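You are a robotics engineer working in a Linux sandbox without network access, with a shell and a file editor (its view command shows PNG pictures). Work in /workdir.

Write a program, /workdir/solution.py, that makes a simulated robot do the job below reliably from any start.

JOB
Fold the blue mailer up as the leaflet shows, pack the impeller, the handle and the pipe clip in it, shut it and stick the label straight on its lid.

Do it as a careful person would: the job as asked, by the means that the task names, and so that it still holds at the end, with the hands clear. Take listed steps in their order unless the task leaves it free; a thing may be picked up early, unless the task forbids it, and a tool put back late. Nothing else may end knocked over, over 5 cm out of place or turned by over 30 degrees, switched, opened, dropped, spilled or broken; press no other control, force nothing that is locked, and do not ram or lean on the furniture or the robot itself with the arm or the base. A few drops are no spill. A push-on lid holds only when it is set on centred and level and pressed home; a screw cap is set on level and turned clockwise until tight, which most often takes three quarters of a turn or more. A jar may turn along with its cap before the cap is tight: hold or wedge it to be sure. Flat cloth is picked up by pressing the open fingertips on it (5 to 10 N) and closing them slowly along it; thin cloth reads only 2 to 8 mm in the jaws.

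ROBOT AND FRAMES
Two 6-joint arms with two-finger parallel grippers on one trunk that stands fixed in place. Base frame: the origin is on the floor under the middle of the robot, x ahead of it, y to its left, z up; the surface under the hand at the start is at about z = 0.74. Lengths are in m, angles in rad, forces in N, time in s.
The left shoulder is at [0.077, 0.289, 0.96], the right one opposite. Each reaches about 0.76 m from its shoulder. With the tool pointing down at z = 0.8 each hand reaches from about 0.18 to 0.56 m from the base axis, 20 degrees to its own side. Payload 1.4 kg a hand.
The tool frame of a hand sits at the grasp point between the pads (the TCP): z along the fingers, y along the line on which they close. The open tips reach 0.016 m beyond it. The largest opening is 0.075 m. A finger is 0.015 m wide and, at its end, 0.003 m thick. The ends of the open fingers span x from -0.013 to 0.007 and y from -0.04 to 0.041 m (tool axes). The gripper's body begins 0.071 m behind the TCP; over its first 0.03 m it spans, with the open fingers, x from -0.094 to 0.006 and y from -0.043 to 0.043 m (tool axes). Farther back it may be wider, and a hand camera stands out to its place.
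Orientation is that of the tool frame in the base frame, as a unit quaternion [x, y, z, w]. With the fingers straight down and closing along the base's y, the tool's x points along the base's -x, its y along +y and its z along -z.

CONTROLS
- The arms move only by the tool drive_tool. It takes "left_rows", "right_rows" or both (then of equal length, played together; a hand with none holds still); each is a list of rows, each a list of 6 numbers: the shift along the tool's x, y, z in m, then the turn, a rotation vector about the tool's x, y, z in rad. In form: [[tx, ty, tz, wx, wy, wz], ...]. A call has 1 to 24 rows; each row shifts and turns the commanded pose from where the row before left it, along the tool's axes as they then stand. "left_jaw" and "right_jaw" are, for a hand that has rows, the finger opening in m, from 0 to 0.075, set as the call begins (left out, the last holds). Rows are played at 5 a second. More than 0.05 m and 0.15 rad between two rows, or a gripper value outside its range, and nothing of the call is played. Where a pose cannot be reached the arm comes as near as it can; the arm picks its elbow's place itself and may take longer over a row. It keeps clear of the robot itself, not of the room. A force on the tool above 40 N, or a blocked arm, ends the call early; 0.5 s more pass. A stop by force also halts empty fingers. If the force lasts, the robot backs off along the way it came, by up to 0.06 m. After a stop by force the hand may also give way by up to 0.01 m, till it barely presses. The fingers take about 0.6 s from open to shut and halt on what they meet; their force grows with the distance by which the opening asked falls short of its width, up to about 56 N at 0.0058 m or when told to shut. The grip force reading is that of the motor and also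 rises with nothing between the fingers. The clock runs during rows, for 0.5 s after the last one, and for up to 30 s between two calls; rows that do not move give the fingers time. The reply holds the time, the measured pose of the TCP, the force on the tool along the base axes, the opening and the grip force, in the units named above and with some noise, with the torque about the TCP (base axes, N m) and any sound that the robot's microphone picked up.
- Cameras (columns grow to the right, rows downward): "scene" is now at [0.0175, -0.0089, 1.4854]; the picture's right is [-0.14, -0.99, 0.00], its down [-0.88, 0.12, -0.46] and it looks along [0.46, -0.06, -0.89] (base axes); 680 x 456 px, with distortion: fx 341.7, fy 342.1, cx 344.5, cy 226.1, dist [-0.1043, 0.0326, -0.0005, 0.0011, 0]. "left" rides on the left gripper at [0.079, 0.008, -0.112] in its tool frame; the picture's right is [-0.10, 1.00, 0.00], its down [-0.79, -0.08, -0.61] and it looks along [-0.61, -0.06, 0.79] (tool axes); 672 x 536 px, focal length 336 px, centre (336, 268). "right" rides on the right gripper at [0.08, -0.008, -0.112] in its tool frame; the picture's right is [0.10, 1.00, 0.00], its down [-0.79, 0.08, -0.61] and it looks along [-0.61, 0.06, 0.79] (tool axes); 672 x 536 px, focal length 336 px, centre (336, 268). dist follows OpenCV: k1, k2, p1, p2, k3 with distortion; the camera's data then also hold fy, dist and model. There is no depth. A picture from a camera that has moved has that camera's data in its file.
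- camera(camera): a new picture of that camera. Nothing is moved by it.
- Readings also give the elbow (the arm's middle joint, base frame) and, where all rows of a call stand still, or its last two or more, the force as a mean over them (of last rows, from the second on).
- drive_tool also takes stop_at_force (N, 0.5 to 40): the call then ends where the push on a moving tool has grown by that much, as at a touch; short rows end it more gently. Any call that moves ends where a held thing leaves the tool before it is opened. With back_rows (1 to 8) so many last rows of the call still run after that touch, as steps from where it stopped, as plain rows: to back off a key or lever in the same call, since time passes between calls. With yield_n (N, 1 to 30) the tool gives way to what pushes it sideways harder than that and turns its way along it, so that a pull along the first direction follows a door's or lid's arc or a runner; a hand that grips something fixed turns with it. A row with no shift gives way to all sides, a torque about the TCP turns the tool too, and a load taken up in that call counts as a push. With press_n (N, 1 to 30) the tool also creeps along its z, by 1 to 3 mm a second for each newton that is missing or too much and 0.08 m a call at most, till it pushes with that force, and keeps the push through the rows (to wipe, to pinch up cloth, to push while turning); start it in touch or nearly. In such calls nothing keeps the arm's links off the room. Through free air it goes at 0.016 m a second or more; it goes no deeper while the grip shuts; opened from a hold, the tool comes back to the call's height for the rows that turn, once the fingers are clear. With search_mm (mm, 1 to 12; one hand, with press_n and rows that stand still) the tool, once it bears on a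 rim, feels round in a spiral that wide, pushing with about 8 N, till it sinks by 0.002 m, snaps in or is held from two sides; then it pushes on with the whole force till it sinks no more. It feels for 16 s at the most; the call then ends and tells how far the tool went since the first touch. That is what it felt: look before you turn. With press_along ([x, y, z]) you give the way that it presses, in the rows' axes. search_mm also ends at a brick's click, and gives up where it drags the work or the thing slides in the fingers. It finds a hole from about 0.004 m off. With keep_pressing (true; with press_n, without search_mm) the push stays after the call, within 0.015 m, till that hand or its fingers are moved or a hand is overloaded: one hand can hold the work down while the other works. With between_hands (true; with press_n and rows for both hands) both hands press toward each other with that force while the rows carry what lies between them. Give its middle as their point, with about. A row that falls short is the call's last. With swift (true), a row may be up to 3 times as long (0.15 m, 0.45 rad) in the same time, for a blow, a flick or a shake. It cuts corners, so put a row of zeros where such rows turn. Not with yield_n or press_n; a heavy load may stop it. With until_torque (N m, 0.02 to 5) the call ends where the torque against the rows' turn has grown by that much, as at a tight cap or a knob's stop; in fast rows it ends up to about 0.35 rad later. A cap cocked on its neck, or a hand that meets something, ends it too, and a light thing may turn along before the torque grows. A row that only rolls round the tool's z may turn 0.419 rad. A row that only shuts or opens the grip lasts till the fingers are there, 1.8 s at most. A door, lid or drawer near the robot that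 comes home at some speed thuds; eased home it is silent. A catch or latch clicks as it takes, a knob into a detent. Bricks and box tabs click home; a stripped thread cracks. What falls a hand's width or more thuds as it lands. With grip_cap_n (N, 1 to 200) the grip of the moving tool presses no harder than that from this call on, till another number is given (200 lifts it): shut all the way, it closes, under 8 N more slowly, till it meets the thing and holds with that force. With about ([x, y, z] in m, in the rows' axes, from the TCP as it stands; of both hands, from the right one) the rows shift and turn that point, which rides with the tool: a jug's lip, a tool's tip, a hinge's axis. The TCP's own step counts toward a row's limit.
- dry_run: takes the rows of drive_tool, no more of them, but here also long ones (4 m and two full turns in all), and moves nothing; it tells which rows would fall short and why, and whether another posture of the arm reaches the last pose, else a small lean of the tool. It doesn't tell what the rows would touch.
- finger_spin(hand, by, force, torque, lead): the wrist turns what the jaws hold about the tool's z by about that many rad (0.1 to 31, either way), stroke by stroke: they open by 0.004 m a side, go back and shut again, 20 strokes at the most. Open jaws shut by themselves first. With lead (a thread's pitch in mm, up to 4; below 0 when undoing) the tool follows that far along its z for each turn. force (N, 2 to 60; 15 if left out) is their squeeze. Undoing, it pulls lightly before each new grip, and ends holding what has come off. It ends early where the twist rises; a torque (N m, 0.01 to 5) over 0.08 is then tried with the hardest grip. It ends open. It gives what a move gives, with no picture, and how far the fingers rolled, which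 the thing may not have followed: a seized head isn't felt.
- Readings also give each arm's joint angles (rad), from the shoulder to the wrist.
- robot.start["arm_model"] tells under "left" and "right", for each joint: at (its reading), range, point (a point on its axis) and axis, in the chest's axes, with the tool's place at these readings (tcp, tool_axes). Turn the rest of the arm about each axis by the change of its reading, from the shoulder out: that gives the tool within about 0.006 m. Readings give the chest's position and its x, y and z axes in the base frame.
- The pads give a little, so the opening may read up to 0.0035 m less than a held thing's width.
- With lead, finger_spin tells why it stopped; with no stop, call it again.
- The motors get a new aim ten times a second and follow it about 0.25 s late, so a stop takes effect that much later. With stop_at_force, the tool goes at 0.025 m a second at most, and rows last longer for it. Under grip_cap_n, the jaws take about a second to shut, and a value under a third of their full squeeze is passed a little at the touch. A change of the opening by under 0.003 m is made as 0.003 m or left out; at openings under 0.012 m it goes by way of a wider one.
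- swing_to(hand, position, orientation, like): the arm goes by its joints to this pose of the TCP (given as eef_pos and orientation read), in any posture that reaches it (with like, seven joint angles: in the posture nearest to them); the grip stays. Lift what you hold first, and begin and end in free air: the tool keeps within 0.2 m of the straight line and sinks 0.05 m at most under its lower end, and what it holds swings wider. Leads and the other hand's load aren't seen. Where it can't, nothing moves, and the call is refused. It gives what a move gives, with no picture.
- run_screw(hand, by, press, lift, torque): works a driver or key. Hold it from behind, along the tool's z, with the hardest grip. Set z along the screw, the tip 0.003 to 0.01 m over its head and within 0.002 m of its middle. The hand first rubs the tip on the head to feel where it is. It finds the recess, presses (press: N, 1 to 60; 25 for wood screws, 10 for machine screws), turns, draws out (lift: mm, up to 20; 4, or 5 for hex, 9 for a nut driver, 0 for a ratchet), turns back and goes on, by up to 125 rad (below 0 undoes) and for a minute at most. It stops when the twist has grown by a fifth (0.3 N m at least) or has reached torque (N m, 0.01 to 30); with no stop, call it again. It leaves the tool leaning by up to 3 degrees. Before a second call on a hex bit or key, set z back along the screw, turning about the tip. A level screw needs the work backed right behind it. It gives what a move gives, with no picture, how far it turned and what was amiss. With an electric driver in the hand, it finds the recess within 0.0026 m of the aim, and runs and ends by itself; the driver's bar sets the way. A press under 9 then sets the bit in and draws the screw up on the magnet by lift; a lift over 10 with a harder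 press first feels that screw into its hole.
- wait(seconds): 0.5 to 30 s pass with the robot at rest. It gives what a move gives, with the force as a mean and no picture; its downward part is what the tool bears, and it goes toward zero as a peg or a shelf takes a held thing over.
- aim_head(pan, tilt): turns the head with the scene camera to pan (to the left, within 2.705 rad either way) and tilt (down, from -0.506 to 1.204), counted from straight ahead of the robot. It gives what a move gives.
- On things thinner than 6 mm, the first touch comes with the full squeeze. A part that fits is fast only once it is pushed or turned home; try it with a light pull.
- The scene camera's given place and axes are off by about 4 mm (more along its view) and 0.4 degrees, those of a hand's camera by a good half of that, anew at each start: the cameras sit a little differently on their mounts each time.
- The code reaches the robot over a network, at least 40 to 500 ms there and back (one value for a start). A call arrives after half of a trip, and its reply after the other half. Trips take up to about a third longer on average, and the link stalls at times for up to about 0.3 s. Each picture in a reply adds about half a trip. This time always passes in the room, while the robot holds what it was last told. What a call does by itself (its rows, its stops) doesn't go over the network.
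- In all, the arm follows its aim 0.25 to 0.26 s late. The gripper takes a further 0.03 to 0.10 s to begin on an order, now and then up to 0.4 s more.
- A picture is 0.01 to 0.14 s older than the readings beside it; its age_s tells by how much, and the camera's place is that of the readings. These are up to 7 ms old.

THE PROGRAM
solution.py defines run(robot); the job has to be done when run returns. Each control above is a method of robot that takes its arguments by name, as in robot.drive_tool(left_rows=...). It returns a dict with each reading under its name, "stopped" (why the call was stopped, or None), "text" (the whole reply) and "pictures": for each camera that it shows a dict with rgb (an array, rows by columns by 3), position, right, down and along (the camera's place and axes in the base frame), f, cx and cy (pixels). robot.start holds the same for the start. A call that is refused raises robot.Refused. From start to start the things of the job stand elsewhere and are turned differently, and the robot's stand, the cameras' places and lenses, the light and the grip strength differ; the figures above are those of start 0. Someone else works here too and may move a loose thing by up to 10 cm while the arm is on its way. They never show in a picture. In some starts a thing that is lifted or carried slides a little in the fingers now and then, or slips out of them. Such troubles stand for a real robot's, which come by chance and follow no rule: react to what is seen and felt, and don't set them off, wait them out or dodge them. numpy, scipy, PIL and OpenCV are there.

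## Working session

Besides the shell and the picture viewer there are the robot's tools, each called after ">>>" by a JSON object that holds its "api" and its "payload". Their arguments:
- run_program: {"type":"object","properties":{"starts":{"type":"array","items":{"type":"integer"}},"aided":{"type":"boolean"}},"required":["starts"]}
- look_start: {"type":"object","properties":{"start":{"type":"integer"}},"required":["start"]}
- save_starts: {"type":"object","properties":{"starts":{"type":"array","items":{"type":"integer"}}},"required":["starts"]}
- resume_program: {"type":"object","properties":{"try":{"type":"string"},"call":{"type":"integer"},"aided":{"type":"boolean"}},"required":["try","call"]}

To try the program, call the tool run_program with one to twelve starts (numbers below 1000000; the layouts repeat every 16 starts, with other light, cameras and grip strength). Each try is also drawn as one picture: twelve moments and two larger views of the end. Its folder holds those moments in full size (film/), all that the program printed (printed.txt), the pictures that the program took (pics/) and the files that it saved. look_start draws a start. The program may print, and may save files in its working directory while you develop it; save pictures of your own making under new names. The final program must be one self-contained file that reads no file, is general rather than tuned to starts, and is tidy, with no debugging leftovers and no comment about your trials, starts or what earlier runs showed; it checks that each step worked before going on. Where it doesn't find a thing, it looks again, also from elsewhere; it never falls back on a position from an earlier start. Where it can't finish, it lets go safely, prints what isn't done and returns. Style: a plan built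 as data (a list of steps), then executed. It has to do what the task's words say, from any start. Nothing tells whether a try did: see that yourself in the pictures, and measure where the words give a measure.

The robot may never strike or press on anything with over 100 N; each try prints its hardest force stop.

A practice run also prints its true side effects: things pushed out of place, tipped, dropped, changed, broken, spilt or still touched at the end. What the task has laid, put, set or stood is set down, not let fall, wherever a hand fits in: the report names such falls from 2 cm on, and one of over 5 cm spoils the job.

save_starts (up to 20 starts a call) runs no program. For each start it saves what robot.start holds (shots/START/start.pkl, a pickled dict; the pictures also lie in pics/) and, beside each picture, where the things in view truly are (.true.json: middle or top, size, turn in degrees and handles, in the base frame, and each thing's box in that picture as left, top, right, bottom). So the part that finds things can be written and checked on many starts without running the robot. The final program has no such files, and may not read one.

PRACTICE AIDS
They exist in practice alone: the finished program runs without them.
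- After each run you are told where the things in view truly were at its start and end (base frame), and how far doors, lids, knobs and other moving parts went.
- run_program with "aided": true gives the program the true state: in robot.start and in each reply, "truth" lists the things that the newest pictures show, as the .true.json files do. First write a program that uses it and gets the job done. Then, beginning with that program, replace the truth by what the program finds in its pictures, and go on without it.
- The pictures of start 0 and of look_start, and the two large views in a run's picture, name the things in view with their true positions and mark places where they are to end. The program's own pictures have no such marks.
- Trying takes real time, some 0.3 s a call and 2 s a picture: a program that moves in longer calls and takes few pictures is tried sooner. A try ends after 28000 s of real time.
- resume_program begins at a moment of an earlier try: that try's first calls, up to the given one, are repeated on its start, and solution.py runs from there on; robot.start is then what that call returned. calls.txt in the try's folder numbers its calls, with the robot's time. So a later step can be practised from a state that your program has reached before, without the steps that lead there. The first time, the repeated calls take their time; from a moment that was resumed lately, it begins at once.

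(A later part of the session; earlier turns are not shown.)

```bash
cd /workdir/src; cat a_geom.py b_arm.py e_rig.py
```

```text
"""Fold the blue mailer, pack the three parts, shut it and stick the label on its lid."""
import re
from contextlib import suppress
from functools import partial
from itertools import product

import cv2
import numpy as np
from scipy.ndimage import map_coordinates
from scipy.spatial.distance import cdist
from scipy.spatial.transform import Rotation

DEG = np.pi / 180
MM = 0.001
TABLE = 0.74
UP = np.array([0, 0, 1.0])
HANDS = ("left", "right")
SIGN = {"left": 1, "right": -1}
OTHER = {"left": "right", "right": "left"}


class Trouble(Exception):
    """A step did not go as it should."""


class Slipped(Trouble):
    """Something left the fingers during a move."""


# ---------------------------------------------------------------- poses

def turn(vector):
    return cv2.Rodrigues(np.array(vector, float))[0]


def turn_of(matrix):
    return Rotation.from_matrix(matrix[:3, :3]).as_rotvec()


def about(axis, degrees):
    return turn(np.eye(3)["xyz".index(axis)] * degrees * DEG)


def pose(place=(0, 0, 0), axes=np.eye(3)):
    out = np.eye(4)
    out[:3, :3], out[:3, 3] = axes, place
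    return out


def inverse(m):
    return pose(-m[:3, :3].T @ m[:3, 3], m[:3, :3].T)


def carry(m, points):
    return points @ m[:3, :3].T + m[:3, 3]


def pivot(point, vector):
    return pose(point, turn(vector)) @ pose(-point)


def aim(hand, heading=0, lean=0, side=0):
    """Tool axes, mirrored for the left hand. At zero the fingers point down and close along y.

    heading turns the hand inward, lean points the fingers along the heading, side points them
    across it (inward at heading 0). Degrees."""
    s = -SIGN[hand]
    return about("z", s * heading) @ about("x", s * side) @ about("y", -lean) @ np.diag([-1.0, 1, -1])


def between(a, b, step, swing):
    """Poses from a (left out) to b, at most step metres and swing radians apart."""
    shift, spin = b[:3, 3] - a[:3, 3], turn_of(a[:3, :3].T @ b[:3, :3])
    n = int(max(1, np.ceil(np.linalg.norm(shift) / step), np.ceil(np.linalg.norm(spin) / swing)))
    return [pose(a[:3, 3] + shift * k / n, a[:3, :3] @ turn(spin * k / n)) for k in range(1, n + 1)]


def off_by(a, b):
    """How far two poses are apart over the table, in millimetres and degrees."""
    change = inverse(b) @ a
    return np.linalg.norm(change[:2, 3]) / MM, abs(turn_of(change)[2]) / DEG


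def sin(degrees):
    return np.sin(degrees * DEG)


def cos(degrees):
    return np.cos(degrees * DEG)


# ---------------------------------------------------------------- arms

JOINTS = [0, 1, 3, 4, 5, 6]
CHEST = np.array([0, 0, 0.96])
TIP = pose((0.002, 0, 0.016))
PALM = pose((0.006, 0, -0.068))
STIFFNESS = np.array([80, 80, 80, 10, 10, 10.0])
LAG_UP = np.array([5.7, 15, 12, 8, 9.5, 11.5]) * 1e-3
LAG_DOWN = np.array([-5.7, -21, -14, -13, -10.5, -10.5]) * 1e-3
MOST_GIVE = 0.135
STRAIGHT_ELBOW = 0.3
LEVER = np.array([0.35, 0.4, 0.4, 0.24, 0.18, 0.05])
FINGER = ((0.017, (-0.004, 0.008), (0, 0.004)), (-0.055, (-0.094, 0.009), (0, 0.025)))
HAND = np.array([(x, y, -0.078, 0.013) for x in (-0.083, -0.057, -0.031, -0.005) for y in (-0.032, 0, 0.032)]
                + [(-0.044, 0, -0.115, 0.032), (0.085, 0, -0.122, 0.033), (0.03, 0, -0.125, 0.015)])
PLINTH = np.array([0.16, 0.848])


class Arm:
    """Kinematics of one arm, and the commands that make up for its soft, rubbing joints."""

    def __init__(self, hand, start):
        model = start["arm_model"][hand]
        self.hand = hand
        self.home = np.array(model["at"])[JOINTS]
        self.limits = np.array(model["range"])[JOINTS]
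        self.limits[2, 0] = STRAIGHT_ELBOW
        self.points = np.array(model["point"])[JOINTS] + CHEST
        self.axes = np.array(model["axis"])[JOINTS]
        self.axes /= np.linalg.norm(self.axes, axis=1)[:, None]
        u, _, v = np.linalg.svd(np.array(model["tool_axes"]).T)
        self.tool = pose(np.array(model["tcp"]) + CHEST, u @ v)
        self.offset = np.zeros(6)
        self.lag_up, self.lag_down = LAG_UP.copy(), LAG_DOWN.copy()
        self.read(start)
        self.resync()

    def resync(self):
        self.sent, self.wanted = self.q.copy(), self.q.copy()
        self.way, self.load = np.zeros(6), np.zeros(6)

    def chain(self, q):
        """The TCP's pose, and a point and the axis of each joint."""
        m, points, axes = np.eye(4), [], []
        for point, axis, angle in zip(self.points, self.axes, q - self.home):
            points.append(carry(m, point))
            axes.append(m[:3, :3] @ axis)
            m = m @ pivot(point, axis * angle)
        return m @ self.tool, np.array(points), np.array(axes)

    def jacobian(self, q, at=np.eye(4)):
        m, points, axes = self.chain(q)
        m = m @ at
        return m, np.vstack([np.cross(axes, m[:3, 3] - points).T, axes.T])

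    def read(self, reply):
        q = np.array(reply[self.hand + "_joint angles"])[JOINTS]
        m, jac = self.jacobian(q)
        miss = reply[self.hand + "_eef_pos"] - m[:3, 3]
        self.q = q + jac[:3].T @ np.linalg.solve(jac[:3] @ jac[:3].T + 0.03 * np.eye(3), miss)
        self.force = np.array(reply[self.hand + "_force"])
        self.jaw = reply[self.hand + "_gripper_width"]
        self.squeeze = reply[self.hand + "_grasp_force"]

    @property
    def tip(self):
        """Where the fingertips truly are."""
        return self.chain(self.q + self.offset)[0] @ TIP

    @property
    def goal(self):
        """Where the fingertips were last meant to be."""
        return self.chain(self.wanted + self.offset)[0] @ TIP

    def solve(self, target, q):
        """Joint readings near q that put the fingertips at target, or None. At a joint's end the tool leans a little."""
        low, high = (self.limits + [0.06, -0.06]).T
        for k in range(50):
            weight = np.repeat([1, 0.2 if k < 12 else 0.015], 3)
            m, jac = self.jacobian(q + self.offset, TIP)
            miss = np.r_[target[:3, 3] - m[:3, 3], turn_of(target[:3, :3] @ m[:3, :3].T)]
            if np.linalg.norm(weight * miss) < 3e-5 and k < 12:
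                return q
            jac, free = weight[:, None] * jac, np.ones(6)
            for _ in range(2):
                step = np.linalg.solve((jac * free).T @ (jac * free) + 1e-5 * np.eye(6), (jac * free).T @ (weight * miss))
                free *= ~(((q <= low) & (step < 0)) | ((q >= high) & (step > 0)))
            if k > 12 and np.abs(step).max() < 1e-3:
                break
            q = np.clip(q + step * min(1, 0.4 / np.abs(step).max()), low, high)
        return q if np.linalg.norm(miss[:3]) < 1.5 * MM and np.linalg.norm(miss[3:]) < 16 * DEG else None

    def posture(self, target, q=None):
        """Joint readings that put the fingertips exactly at target, found from q or else from scratch, or None."""
        out = target[:3, 3] - self.points[0]
        guesses = [(-SIGN[self.hand] * np.arctan2(out[1], out[0]), 0.5, 1.5, 1.0, 1.57, roll) for roll in (0, 1.4, -1.4)]
        weight = np.repeat([1, 0.2], 3)
        for q in np.array(guesses if q is None else [q]):
            last = np.inf
            for k in range(25):
                m, jac = self.jacobian(q + self.offset, TIP)
                miss, jac = weight * np.r_[(target - m)[:3, 3], turn_of(target @ inverse(m))], weight[:, None] * jac
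                if np.linalg.norm(miss) < 3e-4:
                    return q
                if k > 4 and np.linalg.norm(miss) > 0.9 * last:
                    break
                step, last = np.linalg.solve(jac.T @ jac + 1e-4 * np.eye(6), jac.T @ miss), np.linalg.norm(miss)
                q = np.clip(q + step * min(1, 0.6 / np.abs(step).max()), *(self.limits + [0.06, -0.06]).T)
        return None

    def commands(self, path, forces, contact=TIP):
        """Joint commands that take the fingertips along the path while the hand pushes with the given forces."""
        q, way, out = self.wanted, self.way, []
        for target, force in zip(path, forces):
            before, q = q, self.solve(target, q)
            if q is None:
                raise Trouble(f"the {self.hand} hand can't reach {np.round(target[:3, 3], 3).tolist()}")
            way = np.where(np.abs(q - before) > 4e-4, np.sign(q - before), way)
            lag = (self.lag_up * (1 + way) + self.lag_down * (1 - way)) / 2
            jac = self.jacobian(q, contact)[1][:3]
            load = jac.T @ force / STIFFNESS
            load /= max(1, np.linalg.norm(jac @ load) / MOST_GIVE)
            out.append(np.clip(q + lag + load, *(self.limits + [0.02, -0.02]).T))
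        self.wanted, self.way, self.load = q, way, load
        return out

    def learn(self, before):
        """Note how far each joint trailed, and turn back those that ran too far."""
        lag, miss = self.sent - self.load - self.q, self.wanted - self.q
        slid = (miss * self.way > 0) | ((self.q - before) * self.way > 0.0015)
        up = np.clip(lag, LAG_UP - 0.012, LAG_UP + 0.015)
        down = np.clip(lag, LAG_DOWN - 0.015, LAG_DOWN + 0.012)
        self.lag_up = np.where(slid & (self.way > 0), up, self.lag_up)
        self.lag_down = np.where(slid & (self.way < 0), down, self.lag_down)
        self.way = np.where(np.abs(miss) * LEVER > 0.0004, np.sign(miss), self.way)

    def spring(self, q, miss):
        """The push of fingertips that are kept off their aim by miss."""
        jac = self.jacobian(q, TIP)[1][:3]
        return np.linalg.solve(jac @ (jac / STIFFNESS).T, miss)

    def shortfall(self):
        """By how much the fingertips push harder than was allowed for."""
        return self.spring(self.q, (self.goal - self.tip)[:3, 3])

    def step(self, a, b):
        m = inverse(self.chain(a)[0]) @ self.chain(b)[0]
        return np.r_[m[:3, 3], turn_of(m)]

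    def balls(self, q, jaw):
        """Middles and radii of balls that stand for the arm and the hand, but for the fingertips."""
        m, points, axes = self.chain(q + self.offset)
        fingers = [(0.004 - k * 1.25 * d, s * (jaw / 2 + 0.2 * d), 0.016 - d, 0.003 + 0.07 * d)
                   for d in (0.025, 0.04, 0.055, 0.07) for k in (0, 0.33, 0.67, 1) for s in (1, -1)]
        hand = np.vstack([fingers, HAND])
        links = [np.linspace(a, b, n) for a, b, n in zip(points[1:], points[2:], (6, 8, 3, 3))]
        links = np.vstack(links + [points[k] + np.outer((1, -1), axes[k]) * 0.027 for k in (3, 4)])
        return np.vstack([carry(m, hand[:, :3]), links]), np.r_[hand[:, 3], np.full(len(links), 0.037)]

    def hulls(self):
        """Corner points of the convex parts of the hand and the arm."""
        m, points, _ = self.chain(self.q + self.offset)
        parts = [[(x, s * (self.jaw / 2 + y), z) for z, xs, ys in FINGER for x in xs for y in ys] for s in (1, -1)]
        half = max(0.046, self.jaw / 2 + 0.026)
        parts.append([(x, y, z) for x in (-0.094, 0.01) for y in (-half, half) for z in (-0.1, -0.053)])
        parts = [carry(m, np.array(part)) for part in parts]
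        ball = np.array([(x, y, z) for x in (-1, 1) for y in (-1, 1) for z in (-1, 1)]) * 0.033
        ends = [carry(m, np.array([-0.044, 0, -0.1])), *points[:0:-1]]
        parts += [np.vstack([a + ball, b + ball]) for a, b in zip(ends, ends[1:])]
        lens = carry(m, np.array([0.085, 0, -0.12]))
        return parts, np.vstack([lens + 0.7 * ball, ends[0] + 0.5 * ball])



# ---------------------------------------------------------------- the robot

class Rig:
    """The robot's controls in terms of true fingertip poses, and what is known of the scene."""

    def __init__(self, robot):
        self.robot = robot
        self.arms = {hand: Arm(hand, robot.start) for hand in HANDS}
        self.mailer = Tracker(self.arms)
        self.parts, self.label = make_parts(), make_label()
        self.clicks = 0
        self.home = self.taken_from = self.pinch = None

    def call(self, control, **arguments):
        try:
            reply = getattr(self.robot, control)(**arguments)
        except self.robot.Refused as refusal:
            raise Trouble(f"{control} was refused: {refusal}") from None
        self.clicks += sum(line.count("click") for line in reply["text"].split("\n") if line.startswith("heard"))
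        if "left_joint angles" in reply:
            for arm in self.arms.values():
                arm.read(reply)
            self.mailer.follow_holder()
        return reply

    def wait(self, seconds):
        self.call("wait", seconds=float(seconds))

    @property
    def free_hands(self):
        return ("left",) if self.pinch else HANDS

    def picture(self, camera, *hulls):
        view = View(camera, self.call("camera", camera=camera)["pictures"][camera])
        self.mailer.prepare(view, *hulls)
        return view

    def look(self, camera, *hulls):
        """Fit the mailer to a new picture, but for the hulls. Where that surprises, make sure that nobody has moved it."""
        mailer, view = self.mailer, self.picture(camera, *hulls)
        kept, frame = (mailer.x.copy(), mailer.cov.copy()), mailer.frame
        centre = carry(inverse(view.pose), frame[:3, 3])
        _, match = mailer.update(view)
        jump = np.linalg.norm(carry(view.pose, centre) - mailer.frame[:3, 3])
        self.odd=(jump,mailer.agreement(view),match.sum(),len(match))
        if not mailer.holder and (jump > 0.012 or mailer.agreement(view) < 0.87 or match.sum() < 0.55 * len(match)):
            mailer.x, mailer.cov = kept
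            self.check_place(*hulls)
            mailer.update(view)
            if mailer.agreement(view) < 0.65:
                raise Trouble("the mailer isn't where it should be")

    def check_place(self, *hulls):
        """See with the head's camera whether the mailer still stands where it should."""
        mailer, view = self.mailer, self.picture("scene", *hulls)
        kept, frame, before = (mailer.x.copy(), mailer.cov.copy()), mailer.frame, mailer.overlap(view)[0]
        mailer.search_near(view)
        shift, turned = off_by(frame, mailer.frame)
        self.show(f"  check {shift:.0f} {turned:.0f} {before:.0f} {mailer.overlap(view)[0]:.0f} {mailer.agreement(view):.2f}")
        if (shift < 10 and turned < 4) or mailer.overlap(view)[0] < before + 60:
            mailer.x, mailer.cov = kept
            mailer.place_camera(view)
        elif shift > 20:
            raise Trouble("the mailer has been moved")

    def find_again(self, *bounds):
        if self.mailer.search_near(self.picture("scene"), *bounds) < 0.8:
            raise Trouble("the mailer isn't where it should be")

    def measure(self, name, likely, low, high, *cameras):
        """A crease's angle in degrees, from the first of the cameras that sees its panel well."""
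        self.mailer.expect(name, likely, 10)
        for camera in cameras:
            if self.mailer.find(self.picture(camera), name, low, high) >= 8 and self.mailer.doubt(name) < 2:
                return self.mailer.angle(name)
        return None

    def is_home(self, mm, degrees):
        """Whether the mailer stands that near the place to which it was last taken."""
        x, y, yaw = self.home
        return np.all(np.less(off_by(self.mailer.frame, pose((x, y, TABLE), about("z", yaw))), (mm, degrees)))

    def spot(self, hand, x, y, z, *attitude):
        """A pose in the mailer's frame, with y counted toward the hand's own side."""
        return self.at(x, SIGN[hand] * y, z, aim(hand, *attitude))

    def at(self, x, y, z, axes):
        """A pose given in the mailer's frame, in millimetres."""
        return self.mailer.frame @ pose(np.array([x, y, z]) * MM, axes)

    def along(self, x, y, z):
        return self.mailer.frame[:3, :3] @ np.array([x, y, z], float)

    def where(self, hand):
        """The fingertips in the mailer's frame, in millimetres."""
        return carry(inverse(self.mailer.frame), self.arms[hand].tip[:3, 3]) / MM

    def room(self, hand, path, jaw, *obstacles):
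        """How much room (m) the arm has along a path, to its joints' ends, the robot and the obstacles.

        Each obstacle gives its distances from points while the hand is at the k-th pose.
        Returns the least room up to each pose."""
        arm, other, q, least, out = self.arms[hand], self.arms[OTHER[hand]], None, 0.03, []
        theirs, their_radii = other.balls(other.wanted, other.jaw)
        for k, target in enumerate(path):
            q = arm.posture(target, q)
            if q is None:
                break
            middles, radii = arm.balls(q, jaw * MM)
            plinth = np.linalg.norm(np.maximum(middles[:, ::2] - PLINTH, 0), axis=1) - 0.012
            gaps = [plinth, (cdist(middles, theirs) - their_radii).min(1) - 0.012, middles[:, 2] - TABLE + 0.01]
            gaps += [obstacle(middles, k) for obstacle in obstacles]
            least = min(least, np.min(gaps - radii), np.abs(arm.limits.T - q).min() / 10 - 0.006)
            out.append(least)
            if least < 0:
                break
        return np.array(out + [-1] * (len(path) - len(out)))

    def travel(self, hand, target, **options):
        """Go to a pose by the joints."""
        arm = self.arms[hand]
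        q = arm.posture(target)
        if q is None:
            raise Trouble(f"the {hand} hand can't reach {np.round(target[:3, 3], 3).tolist()}")
        steps = np.linspace(arm.wanted, q, 2 + int(np.abs(q - arm.wanted).max() / 0.1))[1:]
        self.move(hand, [arm.chain(k + arm.offset)[0] @ TIP for k in steps], step=60, swing=12, **options)

    def play(self, commands, rest, options):
        """Send joint commands to the arms as rows, followed by rest rows that stand still."""
        rows = {hand: [] for hand in commands}
        for k in range(max(map(len, commands.values())) + rest):
            ends = {hand: (self.arms[hand].sent, qs[min(k, len(qs) - 1)]) for hand, qs in commands.items()}
            steps = [self.arms[hand].step(*ends[hand]) for hand in ends]
            n = 1 + int(max(max(np.linalg.norm(s[:3]) / 0.045, np.linalg.norm(s[3:]) / 0.135) for s in steps))
            for hand, (a, b) in ends.items():
                qs = np.linspace(a, b, n + 1)
                rows[hand] += [self.arms[hand].step(*pair).tolist() for pair in zip(qs, qs[1:])]
                self.arms[hand].sent = b
        for k in range(0, len(rows[hand]), 24):
            reply = self.call("drive_tool", **{hand + "_rows": rows[hand][k:k + 24] for hand in rows}, **options)
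            if reply["stopped"]:
                for hand in rows:
                    self.arms[hand].resync()
                if len(rows) == 1:
                    idle = self.arms[OTHER[hand]]
                    kept, idle.sent = idle.sent, idle.q.copy()
                    self.play({idle.hand: [kept]}, 1, {})
                kind = Slipped if "left the tool" in reply["text"] else Trouble
                raise kind(f"the move was cut short: {reply['stopped']}")
            if "out of reach" in reply["text"]:
                for hand in rows:
                    self.rebase(hand)
                short = max(map(float, re.findall(r"short by ([\d.]+) m", reply["text"])), default=0)
                if short > 0.015 or k + 24 < len(rows[hand]):
                    raise Trouble("a pose is out of reach")

    def rebase(self, hand):
        """Give the arm its command anew as a pose, so that no error of the rows before lives on."""
        arm = self.arms[hand]
        arm.resync()
        tool = arm.chain(arm.q)[0]
        with suppress(Trouble):
            self.call("swing_to", hand=hand, position=tool[:3, 3].tolist(), like=np.insert(arm.q, 2, 0).tolist(),
                      orientation=Rotation.from_matrix(tool[:3, :3]).as_quat().tolist())

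    def move(self, hand, targets, force=(0, 0, 0), step=25, swing=6, jaw=None, settle=0, rest=2, contact=TIP,
             loaded=False, **options):
        """Take the fingertips through the targets, step mm and swing degrees a row.

        force is the push of the fingertips (one, or one for each target); settle is how often a
        remaining miss is corrected. Unless the hand is loaded, card that leaves the fingers is no trouble."""
        arm = self.arms[hand]
        targets = targets if isinstance(targets, list) else [targets]
        path, forces = [arm.goal], []
        for target, push in zip(targets, np.broadcast_to(force, (len(targets), 3))):
            piece = between(path[-1], target, step * MM, swing * DEG)
            path += piece
            forces += [push] * len(piece)
        if jaw is not None:
            options[hand + "_jaw"] = jaw * MM
        before, path = arm.q, path[1:]
        for again in (True, True, True, False):
            try:
                self.play({hand: arm.commands(path, forces, contact)}, rest, options)
                break
            except Slipped:
                if loaded or not again:
                    raise
                k = np.argmin([np.linalg.norm((place - arm.tip)[:3, 3]) for place in path])
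                path, forces = path[k:], forces[k:]
        for _ in range(settle):
            if np.linalg.norm((arm.tip - path[-1])[:3, 3]) < 0.9 * MM:
                break
            arm.learn(before)
            before = arm.q
            self.play({hand: arm.commands(path[-1:], forces[-1:])}, 1, {})
```

```bash
cd /workdir/src; cat g_parts.py j_plan.py
```

```text
# ---------------------------------------------------------------- the parts

class Handling:
    """How the left hand takes a part (mm, degrees, in the part's frame), and where it goes in the mailer."""

    def __init__(self, at, heading, width, lean, home, tilt, turns):
        self.width, self.lean, self.turns, self.jaw = width, lean, turns, min(75, width + 29)
        self.grips = [pose((0, at * MM, 0), about("z", heading + flip)) for flip in (0, 180)]
        self.round = len(turns) > 3
        self.home = pose(np.multiply(home[:3], MM), about("z", home[3]) @ about("x", tilt)) @ inverse(self.grips[0])


HANDLING = {
    "impeller": Handling(0, 0, 53, 24, (-14, -30, 8, 0), -12, range(0, 360, 30)),
    "handle": Handling(9.5, 0, 11, 20, (41, 0, 13, -90), 27, (0, 25, -25)),
    "pipe clip": Handling(2.5, -90, 41, 24, (-13, 36, 7, 0), 10, (0, 18, -18)),
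}
CLEAR_OF_FOLDING = 0.345
SHELF = [(x, y) for y in (0.41, 0.51) for x in (0.44, 0.34, 0.54)]


def on_table(part):
    return pose((*part.pose[:2, 3], TABLE), part.pose[:3, :3])


def outline_of(part, place):
    return carry(place, np.vstack([outline for outline, _ in part.shapes]))


def to_other_parts(rig, part, points):
    others = np.vstack([outline_of(other, on_table(other)) for other in rig.parts.values() if other is not part])
    return cdist(points[:, :2], others[:, :2]).min()


def is_packed(rig, part):
    return np.all(np.abs(carry(inverse(rig.mailer.frame), part.pose[:3, 3])[:2]) < (0.05, 0.075))


def seen_inside(rig, part):
    """Look down into the open box for a part."""
    for x, y in ((-18, 10), (-10, -25), (-18, 45)):
        rig.move("left", [rig.spot("left", x, y + out, 150, 90, 10, 0) for out in (150 * (rig.where("left")[1] > 150), 0)], jaw=75)
        if part.search(rig.picture("left"), rig.mailer.x[:2], 0.07, 0.45) and is_packed(rig, part):
            return True
    return False


def find_part(rig, part):
    """Look for a part with the head's camera, then with the left hand's from several places."""
    if part.search(rig.picture("scene"), (0.42, 0.15), (0.27, 0.42)):
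        return
    if rig.mailer.angle("left outer") > 80 and seen_inside(rig, part):
        return
    for least, x, y in product((part.sure, part.sure - 0.15), (0.26, 0.41), (0.43, 0.18)):
        place = pose((x, y, 0.94), aim("left", 0, 0))
        if rig.room("left", [place], 75, lambda points, k: rig.mailer.distance(points) - 0.02)[-1] > 0:
            rig.travel("left", place, jaw=75)
            if part.search(rig.picture("left"), (x + 0.08, y), 0.15, least):
                return
    raise Trouble(f"the {part.name} is nowhere to be seen")


def carried(start, end, rise):
    """The way of the fingertips with a part between two places. The hand turns by the front."""
    first, last = (np.arctan2(-m[1, 0], -m[0, 0]) for m in (start, end))
    middle = pose((start + end)[:3, 3] / 2, turn(UP * (last - first) / 2) @ start[:3, :3])
    return [raised(place, rise) for place in (start, middle, end)]


def plan_carry(rig, part, places, leans):
    """The grip on a part, and one of the places for it, that leave the arm most room; or None."""
    how, options = HANDLING[part.name], []

    def room(place, jaw):
        return rig.room("left", [raised(place, 100), place], jaw,
                        lambda points, k: rig.mailer.distance(points) + 0.012 + (k == 0))[-1]

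    for grip, lean in product(how.grips, leans):
        grip = grip @ pose(axes=aim("left", 0, lean))
        fingers = np.outer((1, -1), (0, how.jaw / 2 + 3, 0)) * MM
        for yaw in how.turns:
            start = on_table(part) @ pivot(grip[:3, 3], UP * yaw * DEG) @ grip
            tips = carry(start, fingers)
            spare = min(room(start, how.jaw), to_other_parts(rig, part, tips) - 0.003, rig.mailer.distance(tips).min() + 0.003, 0.015)
            cost = 2e-4 * abs(lean - leans[0]) + 0.002 * start[0, 0] + (0 if how.round else 6e-4 * abs(yaw))
            if spare > 0:
                options.append((spare - cost, len(options), start, grip))
    for *_, start, grip in sorted(options, reverse=True):
        for place in places:
            if room(place @ grip, how.width + 9) > 0:
                return start, place @ grip
    return None


def pick_up(rig, part, plan):
    """Grip the part where it lies now. Returns the fingertips' pose at its new place, or None if it can't go there."""
    how, arm = HANDLING[part.name], rig.arms["left"]

    def has_stayed(before):
        return np.all(np.less(off_by(part.pose, before), (20, 15)))

    for _ in range(4):
        chosen, before = plan(), part.pose
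        if chosen is None:
            return None
        grip, end = inverse(on_table(part)) @ chosen[0], chosen[1]
        rig.travel("left", raised(chosen[0], 100), jaw=how.jaw, settle=1)
        view = rig.picture("left")
        if not (part.search(view, before[:2, 3], 0.03, 0.65) or part.search(view, before[:2, 3], 0.14)):
            part.pose = None
            raise Trouble(f"the {part.name} isn't where it was")
        rig.show(f"  seen {part.score:.2f} {(part.pose-before)[:2,3]*1e3} {off_by(part.pose, before)[1]:.0f} {rig.part(part)}")
        if has_stayed(before):
            before = part.pose
            rig.move("left", raised(on_table(part) @ grip, 34), step=15, settle=1)
            found = part.search(rig.picture("left"), before[:2, 3], 0.005, 0.55)
            rig.show(f"  near {part.score:.2f} {(part.pose-before)[:2,3]*1e3} {off_by(part.pose, before)[1]:.0f} {rig.part(part)}")
            if found and has_stayed(before):
                break
            part.pose = before
    start, part.pose = on_table(part) @ grip, None
    rig.move("left", raised(start, 24), step=10, settle=1)
    rig.move("left", [raised(start, 5), start], step=5, force=[(0, 0, 0), -UP], settle=1)
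    rig.move("left", start, jaw=0, grip_cap_n=22, force=-UP, rest=9)
    rig.call("camera", camera="left"); rig.show(f"  gripped {(arm.tip-start)[:3,3]*1e3} j{arm.jaw*1e3:.1f}/{arm.squeeze:.0f} {rig.part(part)}")
    if not -6 < arm.jaw / MM - how.width < 15:
        raise Trouble(f"the fingers have missed the {part.name}")
    rig.taken_from = start
    return end


def set_down(rig, end):
    arm = rig.arms["left"]
    rig.move("left", raised(end, 12), step=10, settle=2, loaded=True)
    rig.move("left", [raised(end, 3), raised(end, -1)], step=3, force=[(0, 0, 0), -3 * UP], loaded=True)
    rig.call("camera", camera="left"); rig.show(f"  down {(arm.tip-end)[:3,3]*1e3} j{arm.jaw*1e3:.1f}/{arm.squeeze:.0f} {rig.part(rig.last)}")
    rig.taken_from = None
    rig.move("left", end, jaw=min(75, arm.jaw / MM + 9), grip_cap_n=200, rest=4)


def shelve(rig, name):
    """Set a part down aside, turned the way that suits packing."""
    part, how = rig.parts[name], HANDLING[name]
    places = []
    for (x, y), facing in product(SHELF, (30, 100)):
        grip = pose((x, y, TABLE), about("z", facing))
        place = grip @ inverse(how.grips[0])
        if to_other_parts(rig, part, outline_of(part, place)) > 0.03:
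            if rig.room("left", [raised(grip @ pose(axes=aim("left", 0, how.lean)), up) for up in (100, 0)], how.jaw)[-1] > 0.008:
                places.append(place)
    end = pick_up(rig, part, lambda: plan_carry(rig, part, places, (15, 0, 30, -15)))
    if end is None:
        raise Trouble(f"the left hand can't reach the {name}")
    way = carried(rig.arms["left"].goal, end, 32)
    rig.move("left", way[0], step=8, loaded=True)
    rig.move("left", way[1:], step=22, swing=7, loaded=True)
    set_down(rig, end)
    rig.move("left", raised(end, 100), step=15)
    if not part.search(rig.picture("left"), end[:2, 3], 0.05, 0.6):
        raise Trouble(f"the {name} isn't where it was set down")
    rig.show(f"  shelved {part.score:.2f} {rig.part(part)}")


def clear_away(rig, name):
    part = rig.parts[name]
    if part.pose is None:
        find_part(rig, part)
    if outline_of(part, on_table(part))[:, 1].min() < CLEAR_OF_FOLDING:
        shelve(rig, name)


def pack(rig, name):
    """Set a part down on the mailer's floor."""
    part, how = rig.parts[name], HANDLING[name]

    def plan():
        return plan_carry(rig, part, [rig.mailer.frame @ how.home], [how.lean])

    if part.pose is None:
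        find_part(rig, part)
    if is_packed(rig, part):
        return
    end = pick_up(rig, part, plan)
    if end is None:
        shelve(rig, name)
        end = pick_up(rig, part, plan)
    if end is None:
        raise Trouble(f"the left hand can't take the {name} into the mailer")
    local = inverse(rig.mailer.frame) @ end

    def place(up):
        inward = (local[:3, 3] - (-0.035, 0, 0)) * (1, 1, 0) * np.interp(up, [12, 80], [0, 0.5])
        return raised(rig.mailer.frame @ pose(-inward) @ local, up)

    gate = beside(rig, "left", place(80), -15, 240 - local[1, 3] / MM, 0)
    way = carried(rig.arms["left"].goal, raised(gate, -45), 45)
    rig.move("left", way[0], step=10, loaded=True)
    rig.move("left", [*way[1:], place(80)], step=22, swing=7, settle=1, loaded=True)
    rig.look("left")
    rig.show(f"  over {rig.part(part)}", "left")
    rig.move("left", [place(76), place(38)], step=10, settle=1, loaded=True)
    rig.mailer.laden.add("base")
    set_down(rig, place(0))
    rig.move("left", [place(38), place(90)], step=12)
    rig.mailer.shaken(4, 2)
    view = rig.picture("left")
    rig.mailer.update(view)
    found = part.search(view, place(0)[:2, 3], 0.04, 0.45) or seen_inside(rig, part)
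    rig.show(f"  packed {found} {part.score:.2f} {rig.part(part)}")
    rig.move("left", raised(gate, 20))
    if not (found and is_packed(rig, part)):
        raise Trouble(f"the {name} doesn't show in the box")


# ---------------------------------------------------------------- the plan

def find_mailer(rig):
    """Search the flat blank all over the table."""
    for pan in (0, -0.25, 0.25):
        rig.call("aim_head", pan=pan, tilt=1.08)
        fit = rig.mailer.relocate(rig.picture("scene"), np.arange(0.22, 0.66, 0.06), np.arange(-0.32, 0.2, 0.06), range(0, 360, 30))
        if fit > 0.85 and rig.mailer.update(rig.picture("scene"))[1].sum() > 100:
            return
    raise Trouble("the mailer is nowhere to be seen")


def find_label(rig):
    """Look for the label with the head's camera, then with the right hand's from several places."""
    if rig.label.search(rig.picture("scene"), (0.38, -0.38), 0.23):
        return
    for x, y in ((0.36, -0.42), (0.36, -0.28), (0.26, -0.36)):
        rig.travel("right", pose((x, y, 0.98), aim("right", 0, 0)), jaw=75)
        if rig.label.search(rig.picture("right"), (x + 0.1, y), (0.2, 0.16)):
            return park(rig, "right")
    raise Trouble("the label is nowhere to be seen")


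def look_round(rig):
    for hand in HANDS:
        park(rig, hand)
    find_mailer(rig)
    find_label(rig)
    for part in rig.parts.values():
        find_part(rig, part)
    rig.show(f"found {rig.label.score:.2f} {[round(float(p.score),2) for p in rig.parts.values()]}")


def step_back(rig):
    for hand in HANDS:
        park(rig, hand)
    rig.look("scene")
    rig.show("back")


def left_of_feeder(rig, least, gap):
    """The nearest y, from least on, that is a gap left of the feeder."""
    corners = np.c_[oblong(OVERHANG, OVERHANG + 120, 60), np.zeros(4)] * MM
    return max(least, carry(rig.label.pose, corners)[:, 1].max() + gap)


def lay_out(rig):
    """Square the flat blank to the robot, near enough for both hands."""
    if rig.mailer.angle("back") < 12:
        shove(rig, 0.325, left_of_feeder(rig, 0.02, 0.26), 0)


def move_on(rig):
    """Make room in front of the blank."""
    if rig.mailer.angle("front") < 40:
        shove(rig, 0.42, left_of_feeder(rig, 0.075, 0.26), 0, (14, 4))


def fetch(rig):
    """Bring the mailer back if it has strayed from its place: by a wall, if one stands free."""
    if rig.home is None or rig.is_home(28, 9):
        return
    if rig.mailer.angle("front") < 40 or rig.mailer.angle("lid") > 30:
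        return shove(rig, *rig.home, (18, 6))
    hand = "left" if rig.mailer.x[1] + rig.home[1] > 0.2 else "right"
    take, leave = (grip_wall, let_wall_go) if rig.mailer.angle("tuck") > 35 else (hold_front, let_front_go)
    park(rig, OTHER[hand])
    rig.travel(hand, rig.spot(hand, -70, 150, 170, 80, 15, 10), jaw=40)
    take(rig, hand)
    carry_box(rig, hand, *rig.home)
    leave(rig, hand)
    park(rig, hand)


def make_way(rig):
    """Make room for the right hand between the blank and the feeder."""
    carry_box(rig, "left", 0.41, min(0.23, left_of_feeder(rig, 0.2, 0.385)))


PLAN = [
    ("finding the things", [(look_round,)]),
    *[(f"putting the {name} aside", [(clear_away, name)]) for name in HANDLING],
    ("raising the back wall", [
        (step_back,), (lay_out,), (prise_wing, "left"), (lift_back, "left"), (raise_back, "left")]),
    ("flattening the lid's wing", [(flatten_wing, "left")]),
    ("folding the left side wall", [
        (step_back,), (move_on,), (raise_front, "right"), (hold_front, "right"), (right_back, "left"),
        (fold_ear, "left", "back"), (fold_ear, "left", "front"), (right_back, "left"),
        (curl_wall, "left", 137, 18), (wipe_wall, "left"), (lock_wall, "left")]),
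    ("folding the right side wall", [
        (hold_wall, "left"), (let_front_go, "right"), (make_way,),
        (fold_ear, "right", "back"), (fold_ear, "right", "front"),
        (curl_wall, "right", 90, 15), (wipe_wall, "right"), (lock_wall, "right")]),
    ("setting the box ready", [
        (let_wall_go, "right"), (park, "right"), (hold_wall, "left"), (carry_box, "left", 0.425, 0.06),
        (let_wall_go, "left"), (step_back,)]),
    *[(f"packing the {name}", [(pack, name)]) for name in HANDLING],
    ("folding the tuck flap and the right wing", [
        (fetch,), (grip_wall, "left"), (fold_tuck, "right"), (fold_wing, "right"), (let_wall_go, "left")]),
    ("folding the left wing", [
        (grip_wall, "right"), (fold_wing, "left"), (park, "left"), (carry_box, "right", *SHUTTING_PLACE), (let_wall_go, "right")]),
    ("shutting the lid", [(pin_box, "right"), (shut_lid, "left"), (unpin_box, "right")]),
    ("laying the label on the lid", [(take_label,), (lay_label,)]),
    ("pressing the label down", [(press_label,)]),
]
TRIES = 4


# ---------------------------------------------------------------- carrying it out

def withdraw(rig, hand):
    """Put back the part that a hand holds, open it and draw it out the way its fingers point."""
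    arm = rig.arms[hand]
    if hand == "left" and rig.taken_from is not None and arm.jaw > 5 * MM:
        height = max(90, (arm.tip[2, 3] - TABLE) / MM)
        rig.move(hand, [pose((*place[:2, 3], TABLE + height * MM), place[:3, :3]) for place in (arm.tip, rig.taken_from)])
        set_down(rig, rig.taken_from)
    if arm.tip[2, 3] < 1.0 and not (hand == "right" and rig.pinch):
        rig.move(hand, arm.tip, jaw=np.clip(arm.jaw / MM + 10, 25, 75), grip_cap_n=200, rest=4)
        rig.move(hand, arm.goal @ pose((0, 0, -0.07)), step=10)
        rig.move(hand, pose((*arm.goal[:2, 3], max(0.97, arm.goal[2, 3])), arm.goal[:3, :3]))


def stand_clear(rig):
    """Let go safely and take both hands out of the way, the one that holds the mailer last."""
    hands = sorted(HANDS, key=lambda hand: hand == rig.mailer.holder)
    rig.mailer.ride(None)
    for action, hand in product((withdraw, park), hands):
        with suppress(Trouble):
            action(rig, hand)
    rig.taken_from = None


def take_stock(rig):
    """See afresh where the mailer is and how its panels stand."""
    mailer = rig.mailer
    for name in CREASES:
        if name not in mailer.settled:
            mailer.expect(name, settles(mailer.angle(name)) if mailer.angle(name) > 100 else mailer.angle(name), 6)
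    rig.find_again()
    for hand in rig.free_hands if mailer.angle("back") > 12 else ():
        with suppress(Trouble):
            rig.travel(hand, rig.spot(hand, -20, 170, 215, 80, 5, -15), jaw=75)
            rig.look(hand)
            park(rig, hand)
    rig.show("stock "+" ".join(f"{short(n)}{mailer.angle(n):.0f}/{rig.fresh.get(n,'?')}" for n in CREASES))


def carry_out(rig, plan):
    """Do the stages in turn. After a trouble, let go, look and take the stage up again."""
    for done, (purpose, steps) in enumerate(plan):
        for attempt in range(TRIES):
            try:
                if attempt and done:
                    take_stock(rig)
                    fetch(rig)
                for step, *arguments in steps:
                    step(rig, *arguments)
                break
            except Trouble as trouble:
                print(f"Trouble in {purpose}: {trouble}.")
                stand_clear(rig)
        else:
            return print("Not done: " + "; ".join(purpose for purpose, _ in plan[done:]) + ".")
    print("The mailer is folded, packed, shut and labelled.")
```

```bash
cd /workdir/src; cat z_dev.py x/com.py mk.py x/all.py lg.sh; cat mock.py
```

```text
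# ---- dev harness
import pickle, traceback, zlib, base64, time
import builtins
LOG=open('log.txt','w')
def print(*a):
    builtins.print(*a,file=LOG,flush=True)
    if MOCK or str(a[0]).startswith(('EXC','END')): builtins.print(*a)
MOCK=False
np.set_printoptions(precision=1, suppress=True, linewidth=200)
TN={'front wall':'front','back wall':'back','lid':'lid','tuck flap':'tuck'}
for _s in HANDS: TN.update({f'{_s} outer wall':f'{_s} outer',f'{_s} wall top':f'{_s} top',f'{_s} inner wall':f'{_s} inner',f'{_s} front ear':f'{_s} front ear',f'{_s} back ear':f'{_s} back ear',f'{_s} lid wing':f'{_s} wing'})
def short(n): return ''.join(w[0] for w in n.split()) if ' ' in n else n
class DevRig(Rig):
    seed=False; clicks=0
    def __init__(s,robot):
        super().__init__(robot); s.truth={}; s.n=0; s.t=0; s.fresh={}; s.note(robot.start)
    def note(s,r):
        s.t=r.get('t',s.t)
        if r.get('truth'): s.fresh={}
        for t in r.get('truth',[]):
            s.truth[t['name']]=t
            if t['name'][12:] in TN and 'now' in t: s.fresh[TN[t['name'][12:]]]=t['now']
        T={t['name']:t for t in r.get('truth',[])}
        if T and 'blue mailer' not in T and 'blue mailer lid' in T and abs(T['blue mailer lid'].get('now',0)-90)<5 and 'blue mailer front wall' in T:
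            c,f=(np.array(T['blue mailer '+n]['centre']) for n in('lid','front wall')); s.truth['blue mailer']=dict(centre=c,yaw=round(np.arctan2(*(c-f)[1::-1])/DEG)-90,tilt=0)
        x=[l for l in r['text'].split('\n') if l and not l.startswith(('left_','right_','chest','head','t:','taken')) and 'joints allow' not in l and 'stops so far' not in l]
        if x or r['stopped']: print('  !!',s.n,str(x)[:170])
    def call(s,control,**a):
        r=super().call(control,**a); s.n+=1; s.note(r)
        if control=='camera': s.pic=r['pictures'][a['camera']]
        return r
    def state(rig): return dict(arms={h:rig.arms[h].__dict__ for h in HANDS},mailer={n:v for n,v in rig.mailer.__dict__.items() if n!='arms'},things={t.name:t.pose for t in (*rig.parts.values(),rig.label)},pinch=getattr(rig,'pinch',None) and rig.pinch.__dict__,rig={n:v for n,v in rig.__dict__.items() if n not in('robot','pic','arms','mailer','parts','label','pinch')})
    def reseed(s,pos=False):
        m=s.truth['blue mailer']; k=s.mailer
        d=np.r_[m['centre'][:2],(m['yaw']+90)*DEG]-k.x[:3]
        if pos or np.abs(d[:2]).max()>0.012 or abs(d[2])>3*DEG: k.x[:3]+=d; k.shaken(4,1.5)
        for n,a in s.fresh.items(): k.expect(n,a,1.5)
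    def picture(s,c,*h):
        if s.seed: s.reseed()
        v=super().picture(c,*h); s.view=None
        pickle.dump((c,s.pic,s.state(),s.fresh),open(f'look{s.n:03d}.pkl','wb'))
        return v
    def look(s,c,*h):
        n=s.n+1
        try: super().look(c,*h)
        finally:
            j,a,k,m=s.odd
            if j>0.012 or a<0.87 or k<0.55*m: print(f'  look{n} {c} {k}/{m} jump {j*1e3:.0f} agree {a:.2f}')
    def measure(s,name,likely,*a):
        r=super().measure(name,likely,*a); s.show(f"  measure {name} likely {likely:.0f} -> {'None' if r is None else '%.1f+-%.1f'%(r,s.mailer.doubt(name))} true {s.fresh.get(name,'?')}"); return r
    def show(s,tag,*hs):
        o=f'{tag} #{s.n} '
        for h in hs: o+=f"{h[0]}:{s.where(h)} F{np.round(s.arms[h].force@s.mailer.frame[:3,:3]).astype(int)} j{s.arms[h].jaw*1000:.1f}/{getattr(s.arms[h],'squeeze',0):.0f} "
        m=s.truth.get('blue mailer')
        b=m and (round(m['centre'][0]*500),round(m['centre'][1]*500),m['yaw'],m['tilt'],*np.round(s.mailer.x[:2]*300))
        if m and b!=s.__dict__.get('lastbox'): s.lastbox=b; o+=f"box({m['centre'][0]*1000:.0f},{m['centre'][1]*1000:.0f},{m['yaw']+90:.0f}{',t%d'%m['tilt'] if m['tilt'] else ''}) "+f"e({s.mailer.x[0]*1e3-m['centre'][0]*1e3:.0f},{s.mailer.x[1]*1e3-m['centre'][1]*1e3:.0f},{s.mailer.x[2]/DEG-m['yaw']-90:.0f}) "
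        said=s.__dict__.setdefault('said',{}); new={n:a for n,a in sorted(s.fresh.items()) if abs(a-said.get(n,0))>1.5}; said.update(new)
        o+=' '.join(f'{short(n)}={a:.0f}' for n,a in new.items())
        print(o)
def restore(st,robot=None):
    rig=DevRig.__new__(DevRig); rig.robot=robot
    rig.arms={h:Arm.__new__(Arm) for h in HANDS}; rig.mailer=Tracker.__new__(Tracker)
    for h in HANDS: rig.arms[h].__dict__.update(st['arms'][h]); rig.arms[h].limits[2,0]=STRAIGHT_ELBOW
    rig.taken_from=rig.pinch=None; rig.mailer.holder=None; rig.mailer.laden={'base'} if st['rig'].get('stage',0)>34 else set(); rig.mailer.settled=set(st['rig'].get('locked',()))|{n for n in CREASES if 'ear' in n and st['mailer']['x'][ANGLE[n]]>80*DEG}; rig.home=(*st['mailer']['x'][:2],st['mailer']['x'][2]/DEG); rig.mailer.__dict__.update(st['mailer'],arms=rig.arms); rig.parts,rig.label=make_parts(),make_label(); rig.__dict__.update(st['rig'])
    for t in (*rig.parts.values(),rig.label): t.pose=st.get('things',{}).get(t.name)
    if st.get('pinch'): rig.pinch=Pinch.__new__(Pinch); rig.pinch.__dict__.update(st['pinch'])
    rig.mailer.seen_at={h:v if type(v) is tuple else (v,rig.arms[h].load) for h,v in rig.mailer.seen_at.items()}; return rig
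class Stop(BaseException): pass
def stop(rig): raise Stop
def run(robot):
    global recover
    k0=0
    if RESUME:
        opts=[(*pickle.loads(zlib.decompress(base64.b64decode(b))),k) for b,k in RESUME]
        k0,st,k=min(opts,key=lambda o:abs(o[1]['rig']['t']-robot.start['t'])); rig=restore(st,robot); k0=k0 if k is None else k
    else: rig=DevRig(robot)
    if type(robot).__name__=='Mock': robot.attach(rig)
    skip=[k0]; rig.stage=k0
    def wrap(k,f):
        def step(rig,*a):
            if k<skip[0]: return
            skip[0]=0; rig.stage=k; rig.step=f.__name__
            print('==',k,f.__name__,*[x for x in a if len(str(x))<12],f'@{rig.n} t={rig.t:.0f}',*[f'{h[0]}-res {(m.sent-m.q-m.load)*1e3}' for h,m in rig.arms.items() if np.abs(m.sent-m.q-m.load).max()>0.042])
            pickle.dump((k,rig.state()),open(f'ck{rig.n}.pkl','wb'))
            try: f(rig,*a)
            except Trouble as e:
                print('EXC',k,f'@{rig.n}',str(e)[:110],[f.name for f in traceback.extract_tb(e.__traceback__)][1:4]); raise
        return step
    count=iter(range(999)); plan=[(aim,[(wrap(next(count),f),*a) for f,*a in steps]) for aim,steps in DEV]
    try: carry_out(rig,plan)
    except Stop: pass
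    except Exception as e: print('EXC',repr(e),[(f.name,f.lineno) for f in traceback.extract_tb(e.__traceback__)][1:])
    print('END',rig.stage,rig.n)
def upto(name,nth=0,extra=()):
    "PLAN cut before the nth step of that name"
    out=[]
    for aim,steps in PLAN:
        for i,(f,*a) in enumerate(steps):
            if f.__name__==name:
                if nth==0: return out+[(aim,steps[:i]+list(extra)+[(stop,)])]
                nth-=1
        out.append((aim,steps))
def _lab(s):
    t=s.truth['label']; m=s.truth['blue mailer']; p=carry(inverse(pose((*m['centre'][:2],TABLE),about('z',m['yaw']+90))),np.array(t['centre']))*1e3
    return f"L{p.round()} yaw{t['yaw']-m['yaw']:.0f} t{t['tilt']} z{t.get('foot_top_z')} f{s.truth.get('label feeder',{}).get('centre')}"
DevRig.lab=_lab
def _part(s,p):
    p=s.parts[p] if type(p) is str else p; s.last=p.name
    t=s.truth[p.name]; c=np.array(t['centre']); m=s.truth['blue mailer']; b=carry(inverse(pose((*m['centre'][:2],TABLE),about('z',m['yaw']+90))),c)*1e3
    return f"T{(b if abs(b[1])<100 else c*1e3).round()} y{t['yaw']:.0f} t{t['tilt']} "+(f"e{(p.pose[:2,3]-c[:2])*1e3}" if p.pose is not None else '')
DevRig.part=_part
#!/usr/bin/env python3
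"mk.py exp.py [run:start:call[:step] ...]: build a dev solution, optionally resuming at stages of earlier runs"
import sys,glob,zlib,base64,pickle,os,py_compile
os.chdir('/workdir/src'); s=''.join(open(f).read() for f in sorted(glob.glob('[a-y]_*.py')))+open('z_dev.py').read()+open('x/com.py').read()+open(sys.argv[1]).read()
r=[]
for a in sys.argv[2:]:
    n,st,call,*k=a.split(':'); d=f'../runs/{int(n):03d}_start{st}'; b=open(f'{d}/ck{call}.pkl','rb').read(); r.append((base64.b64encode(zlib.compress(b)),int(k[0]) if k else None))
    print('resume',os.path.basename(d),pickle.loads(b)[1]['rig']['n'],'step',pickle.loads(b)[0])
open('../solution.py','w').write(s+f'\nRESUME={r!r}\n'); py_compile.compile('../solution.py',doraise=True)
DEV=PLAN
#!/bin/bash
# lg.sh run start from to : part of a log, without the slide's rows
sed -n "/^== ${3:-0} /,/^== ${4:-999} /p" /workdir/runs/$(printf %03d $1)_start$2/log.txt | grep -v '^    [0-9]' | grep -v "^  !! [0-9]* \[.stops so far[^,]*,[^,]*N.\]$" | cut -c1-${W:-190}
"kinematic stand-in for the robot: catches exceptions, unreachable poses and keep-clear hits. usage: mock.py start"
import sys,os,pickle,json,glob,io,contextlib
sys.path[:0]=['/workdir','/workdir/dev']; os.chdir('/workdir/dev'); import geo
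os.makedirs('/tmp/mock',exist_ok=True); os.chdir('/tmp/mock')
import solution as S, numpy as np
S.MOCK=True
import g2; os.chdir('/tmp/mock')
S.fit_sheet=lambda v,p,o,s:(p,float(v.name=="left" or M0.jaw["right"]>0.005))
def _reloc(t,*a):
    if t.x[:2].any(): return 1
    m=M0.rig.truth['blue mailer']; t.x[:3]=*m['centre'][:2],((m['yaw']+270)%360-180)*S.DEG; return 1
S.Tracker.relocate=_reloc; S.Tracker.agreement=lambda t,v:1
S.Tracker.update=lambda t,v:(np.arange(200),np.ones(200,bool))
def _search(t,v,c,r,least=0):
    if t.pose is None: T=M0.rig.truth[t.name]; lab=t.name=='label'; t.pose=S.pose(T['centre'],S.about('z',T['yaw']+90*lab))@S.pose((-0.0455*lab,0,0))
    t.score=1; M0.was[t.name]=S.on_table(t); return True
S.Thing.search=_search
_sd=S.set_down
def set_down(rig,end):
    part=rig.parts[rig.last]; part.pose=end@S.inverse(M0.at)@M0.was[part.name]; _sd(rig,end)
S.set_down=set_down
S.Tracker.surprise=lambda t,v:(-1,0,0)
S.Tracker.find=lambda t,v,n,lo,hi:(t.expect(n,t.angle(n),0.5),99)[1]
class Mock:
    class Refused(Exception): pass
    def __init__(s,n):
        s.start=pickle.load(open(f'/workdir/shots/{n}/start.pkl','rb')); t={}
        for f in glob.glob(f'/workdir/shots/{n}/pics/*.true.json'):
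            j=json.load(open(f)); t.update({x['name']:x for x in(j if isinstance(j,list) else j['things'])})
        s.start['truth']=list(t.values()); s.said=set()
        s.X={h:S.inverse(S.Arm(h,s.start).chain(S.Arm(h,s.start).q)[0])@S.View(h,s.start['pictures'][h]).told for h in S.HANDS}
    def attach(s,rig):
        s.rig=rig; rig.seed=False; s.q={h:a.q for h,a in rig.arms.items()}; s.jaw={h:a.jaw for h,a in rig.arms.items()}
        cm=S.Arm.commands
        def commands(arm,path,forces,*x):
            q=arm.wanted; out=cm(arm,path,forces,*x); o=rig.arms[S.OTHER[arm.hand]]; B=geo.full(o.hand,o.goal,o.wanted,o.jaw)
            for M,qc in list(zip(path,out))[::2]+[(path[-1],out[-1])]:
                C=geo.full(arm.hand,arm.chain(qc)[0]@S.TIP,qc,arm.jaw); Bc=geo.full(o.hand,o.chain(o.sent)[0]@S.TIP,o.sent,o.jaw)
                q=arm.solve(M,q); M0=M; M=arm.chain(q+arm.offset)[0]@S.TIP; bent=np.linalg.norm(S.turn_of(M0[:3,:3].T@M[:3,:3]))/S.DEG; A=geo.full(arm.hand,M,q,arm.jaw); l=geo.hand(arm.hand,arm.jaw)[1]; n=len(l)
                fr=rig.mailer.poses; hc=g2.handclear(arm.hand,M,s.jaw[arm.hand] if s.nj is None else s.nj,fr); hc.pop('plate'); hc.pop('table'); hc.update({'L'+k:d.min() for k,d in g2.pd(fr,A[n:]).items()})
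                for k,v,lim in(*[(k,v,0.003) for k,v in hc.items()],('cplate',geo.plate(C[:n,:3]).min(),0.010),('clink',(geo.plate(C[n:,:3])-C[n:,3]).min(),0.018),('carm',geo.armarm(C[::2],Bc[::2]),0.015),('plate',geo.plate(A[:n,:3]).min(),0.008),('arm',geo.armarm(A[::2],B[::2]),0.015),('feeder',(S.to_feeder(rig,A[:,:3])-A[:,3]).min() if rig.label.pose is not None and rig.step!='take_label' else 1,0.012),('table',A[:n][l>1,2].min()-0.74,0.008),('bent',-bent/1000,-0.001)):
                    if v<lim: s.warn(rig,arm.hand,k,v,M)
            return out
        S.Arm.commands=commands; mv=S.Rig.move
        def move(r,h,*a,**k):
            s.nj=k['jaw']/1000 if k.get('jaw') is not None else None; return mv(r,h,*a,**k)
        S.Rig.move=move
    nj=None; W={}; was={}
    def warn(s,rig,h,k,v,M):
        key=(rig.stage,h,k); p=S.carry(S.inverse(rig.mailer.frame),M[:3,3])*1e3; w=s.W.setdefault(key,[9,None,rig.n,rig.n]); w[3]=rig.n
        if v<w[0]: w[:2]=v,p
    def reply(s):
        r=dict(stopped=None,text='',t=0)
        for h,a in s.rig.arms.items():
            q=np.zeros(7); q[S.JOINTS]=s.q[h]; r.update({h+'_joint angles':q,h+'_eef_pos':a.chain(s.q[h])[0][:3,3],h+'_force':[0,0,0],h+'_gripper_width':0.009 if abs(s.jaw[h]-0.007)<1e-6 else max(s.jaw[h],0.002),h+'_grasp_force':33})
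        return r
    def drive_tool(s,**k):
        for h in S.HANDS:
            if h+'_rows' in k:
                R=np.array(k[h+'_rows']); assert len(R)<=24 and np.linalg.norm(R[:,:3],axis=1).max()<0.05 and np.linalg.norm(R[:,3:],axis=1).max()<0.15
                s.q[h]=s.rig.arms[h].wanted; s.jaw[h]=k.get(h+'_jaw',s.jaw[h])
        if k.get('grip_cap_n')==22:
            s.at=s.rig.arms['left'].goal; s.jaw['left']=S.HANDLING[s.rig.last].width/1e3
        r=s.reply()
        if abs(k.get('left_jaw',0)-0.013)<1e-9 or abs(k.get('right_jaw',0)-0.013)<1e-9: r['text']='heard: click, click'
        return r
    def swing_to(s,**k): return s.reply()
    def wait(s,seconds): return s.reply()
    def aim_head(s,pan,tilt): return s.reply()
    def camera(s,camera):
        p=dict(s.start['pictures'][camera]); p['rgb']=p['rgb']*0+120
        if camera in S.HANDS:
            M=s.rig.arms[camera].chain(s.q[camera])[0]@s.X[camera]; p.update(position=M[:3,3],right=M[:3,0],down=M[:3,1],along=M[:3,2])
        return dict(stopped=None,text='',pictures={camera:p})
o=io.StringIO()
M0=Mock(int(sys.argv[1]))
with contextlib.redirect_stdout(o): S.run(M0)
for l in o.getvalue().split('\n'):
    if l.startswith(('EXC','stroke')) or len(sys.argv)>2: print(l)
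    elif l.startswith('=='):
        k=int(l.split()[1]); w=[f"{h[0]}:{n} {v[0]*1e3:.0f}@{v[2]}-{v[3]}({v[1][0]:.0f},{v[1][1]:.0f},{v[1][2]:.0f})" for (st,h,n),v in Mock.W.items() if st==k and(len(sys.argv)<2 or os.environ.get('ALL') or n in('cplate','clink','carm','plate','arm','bent','table','feeder'))]
        if w or os.environ.get('V'): print(l.split(' t=')[0][:50],*w)
```

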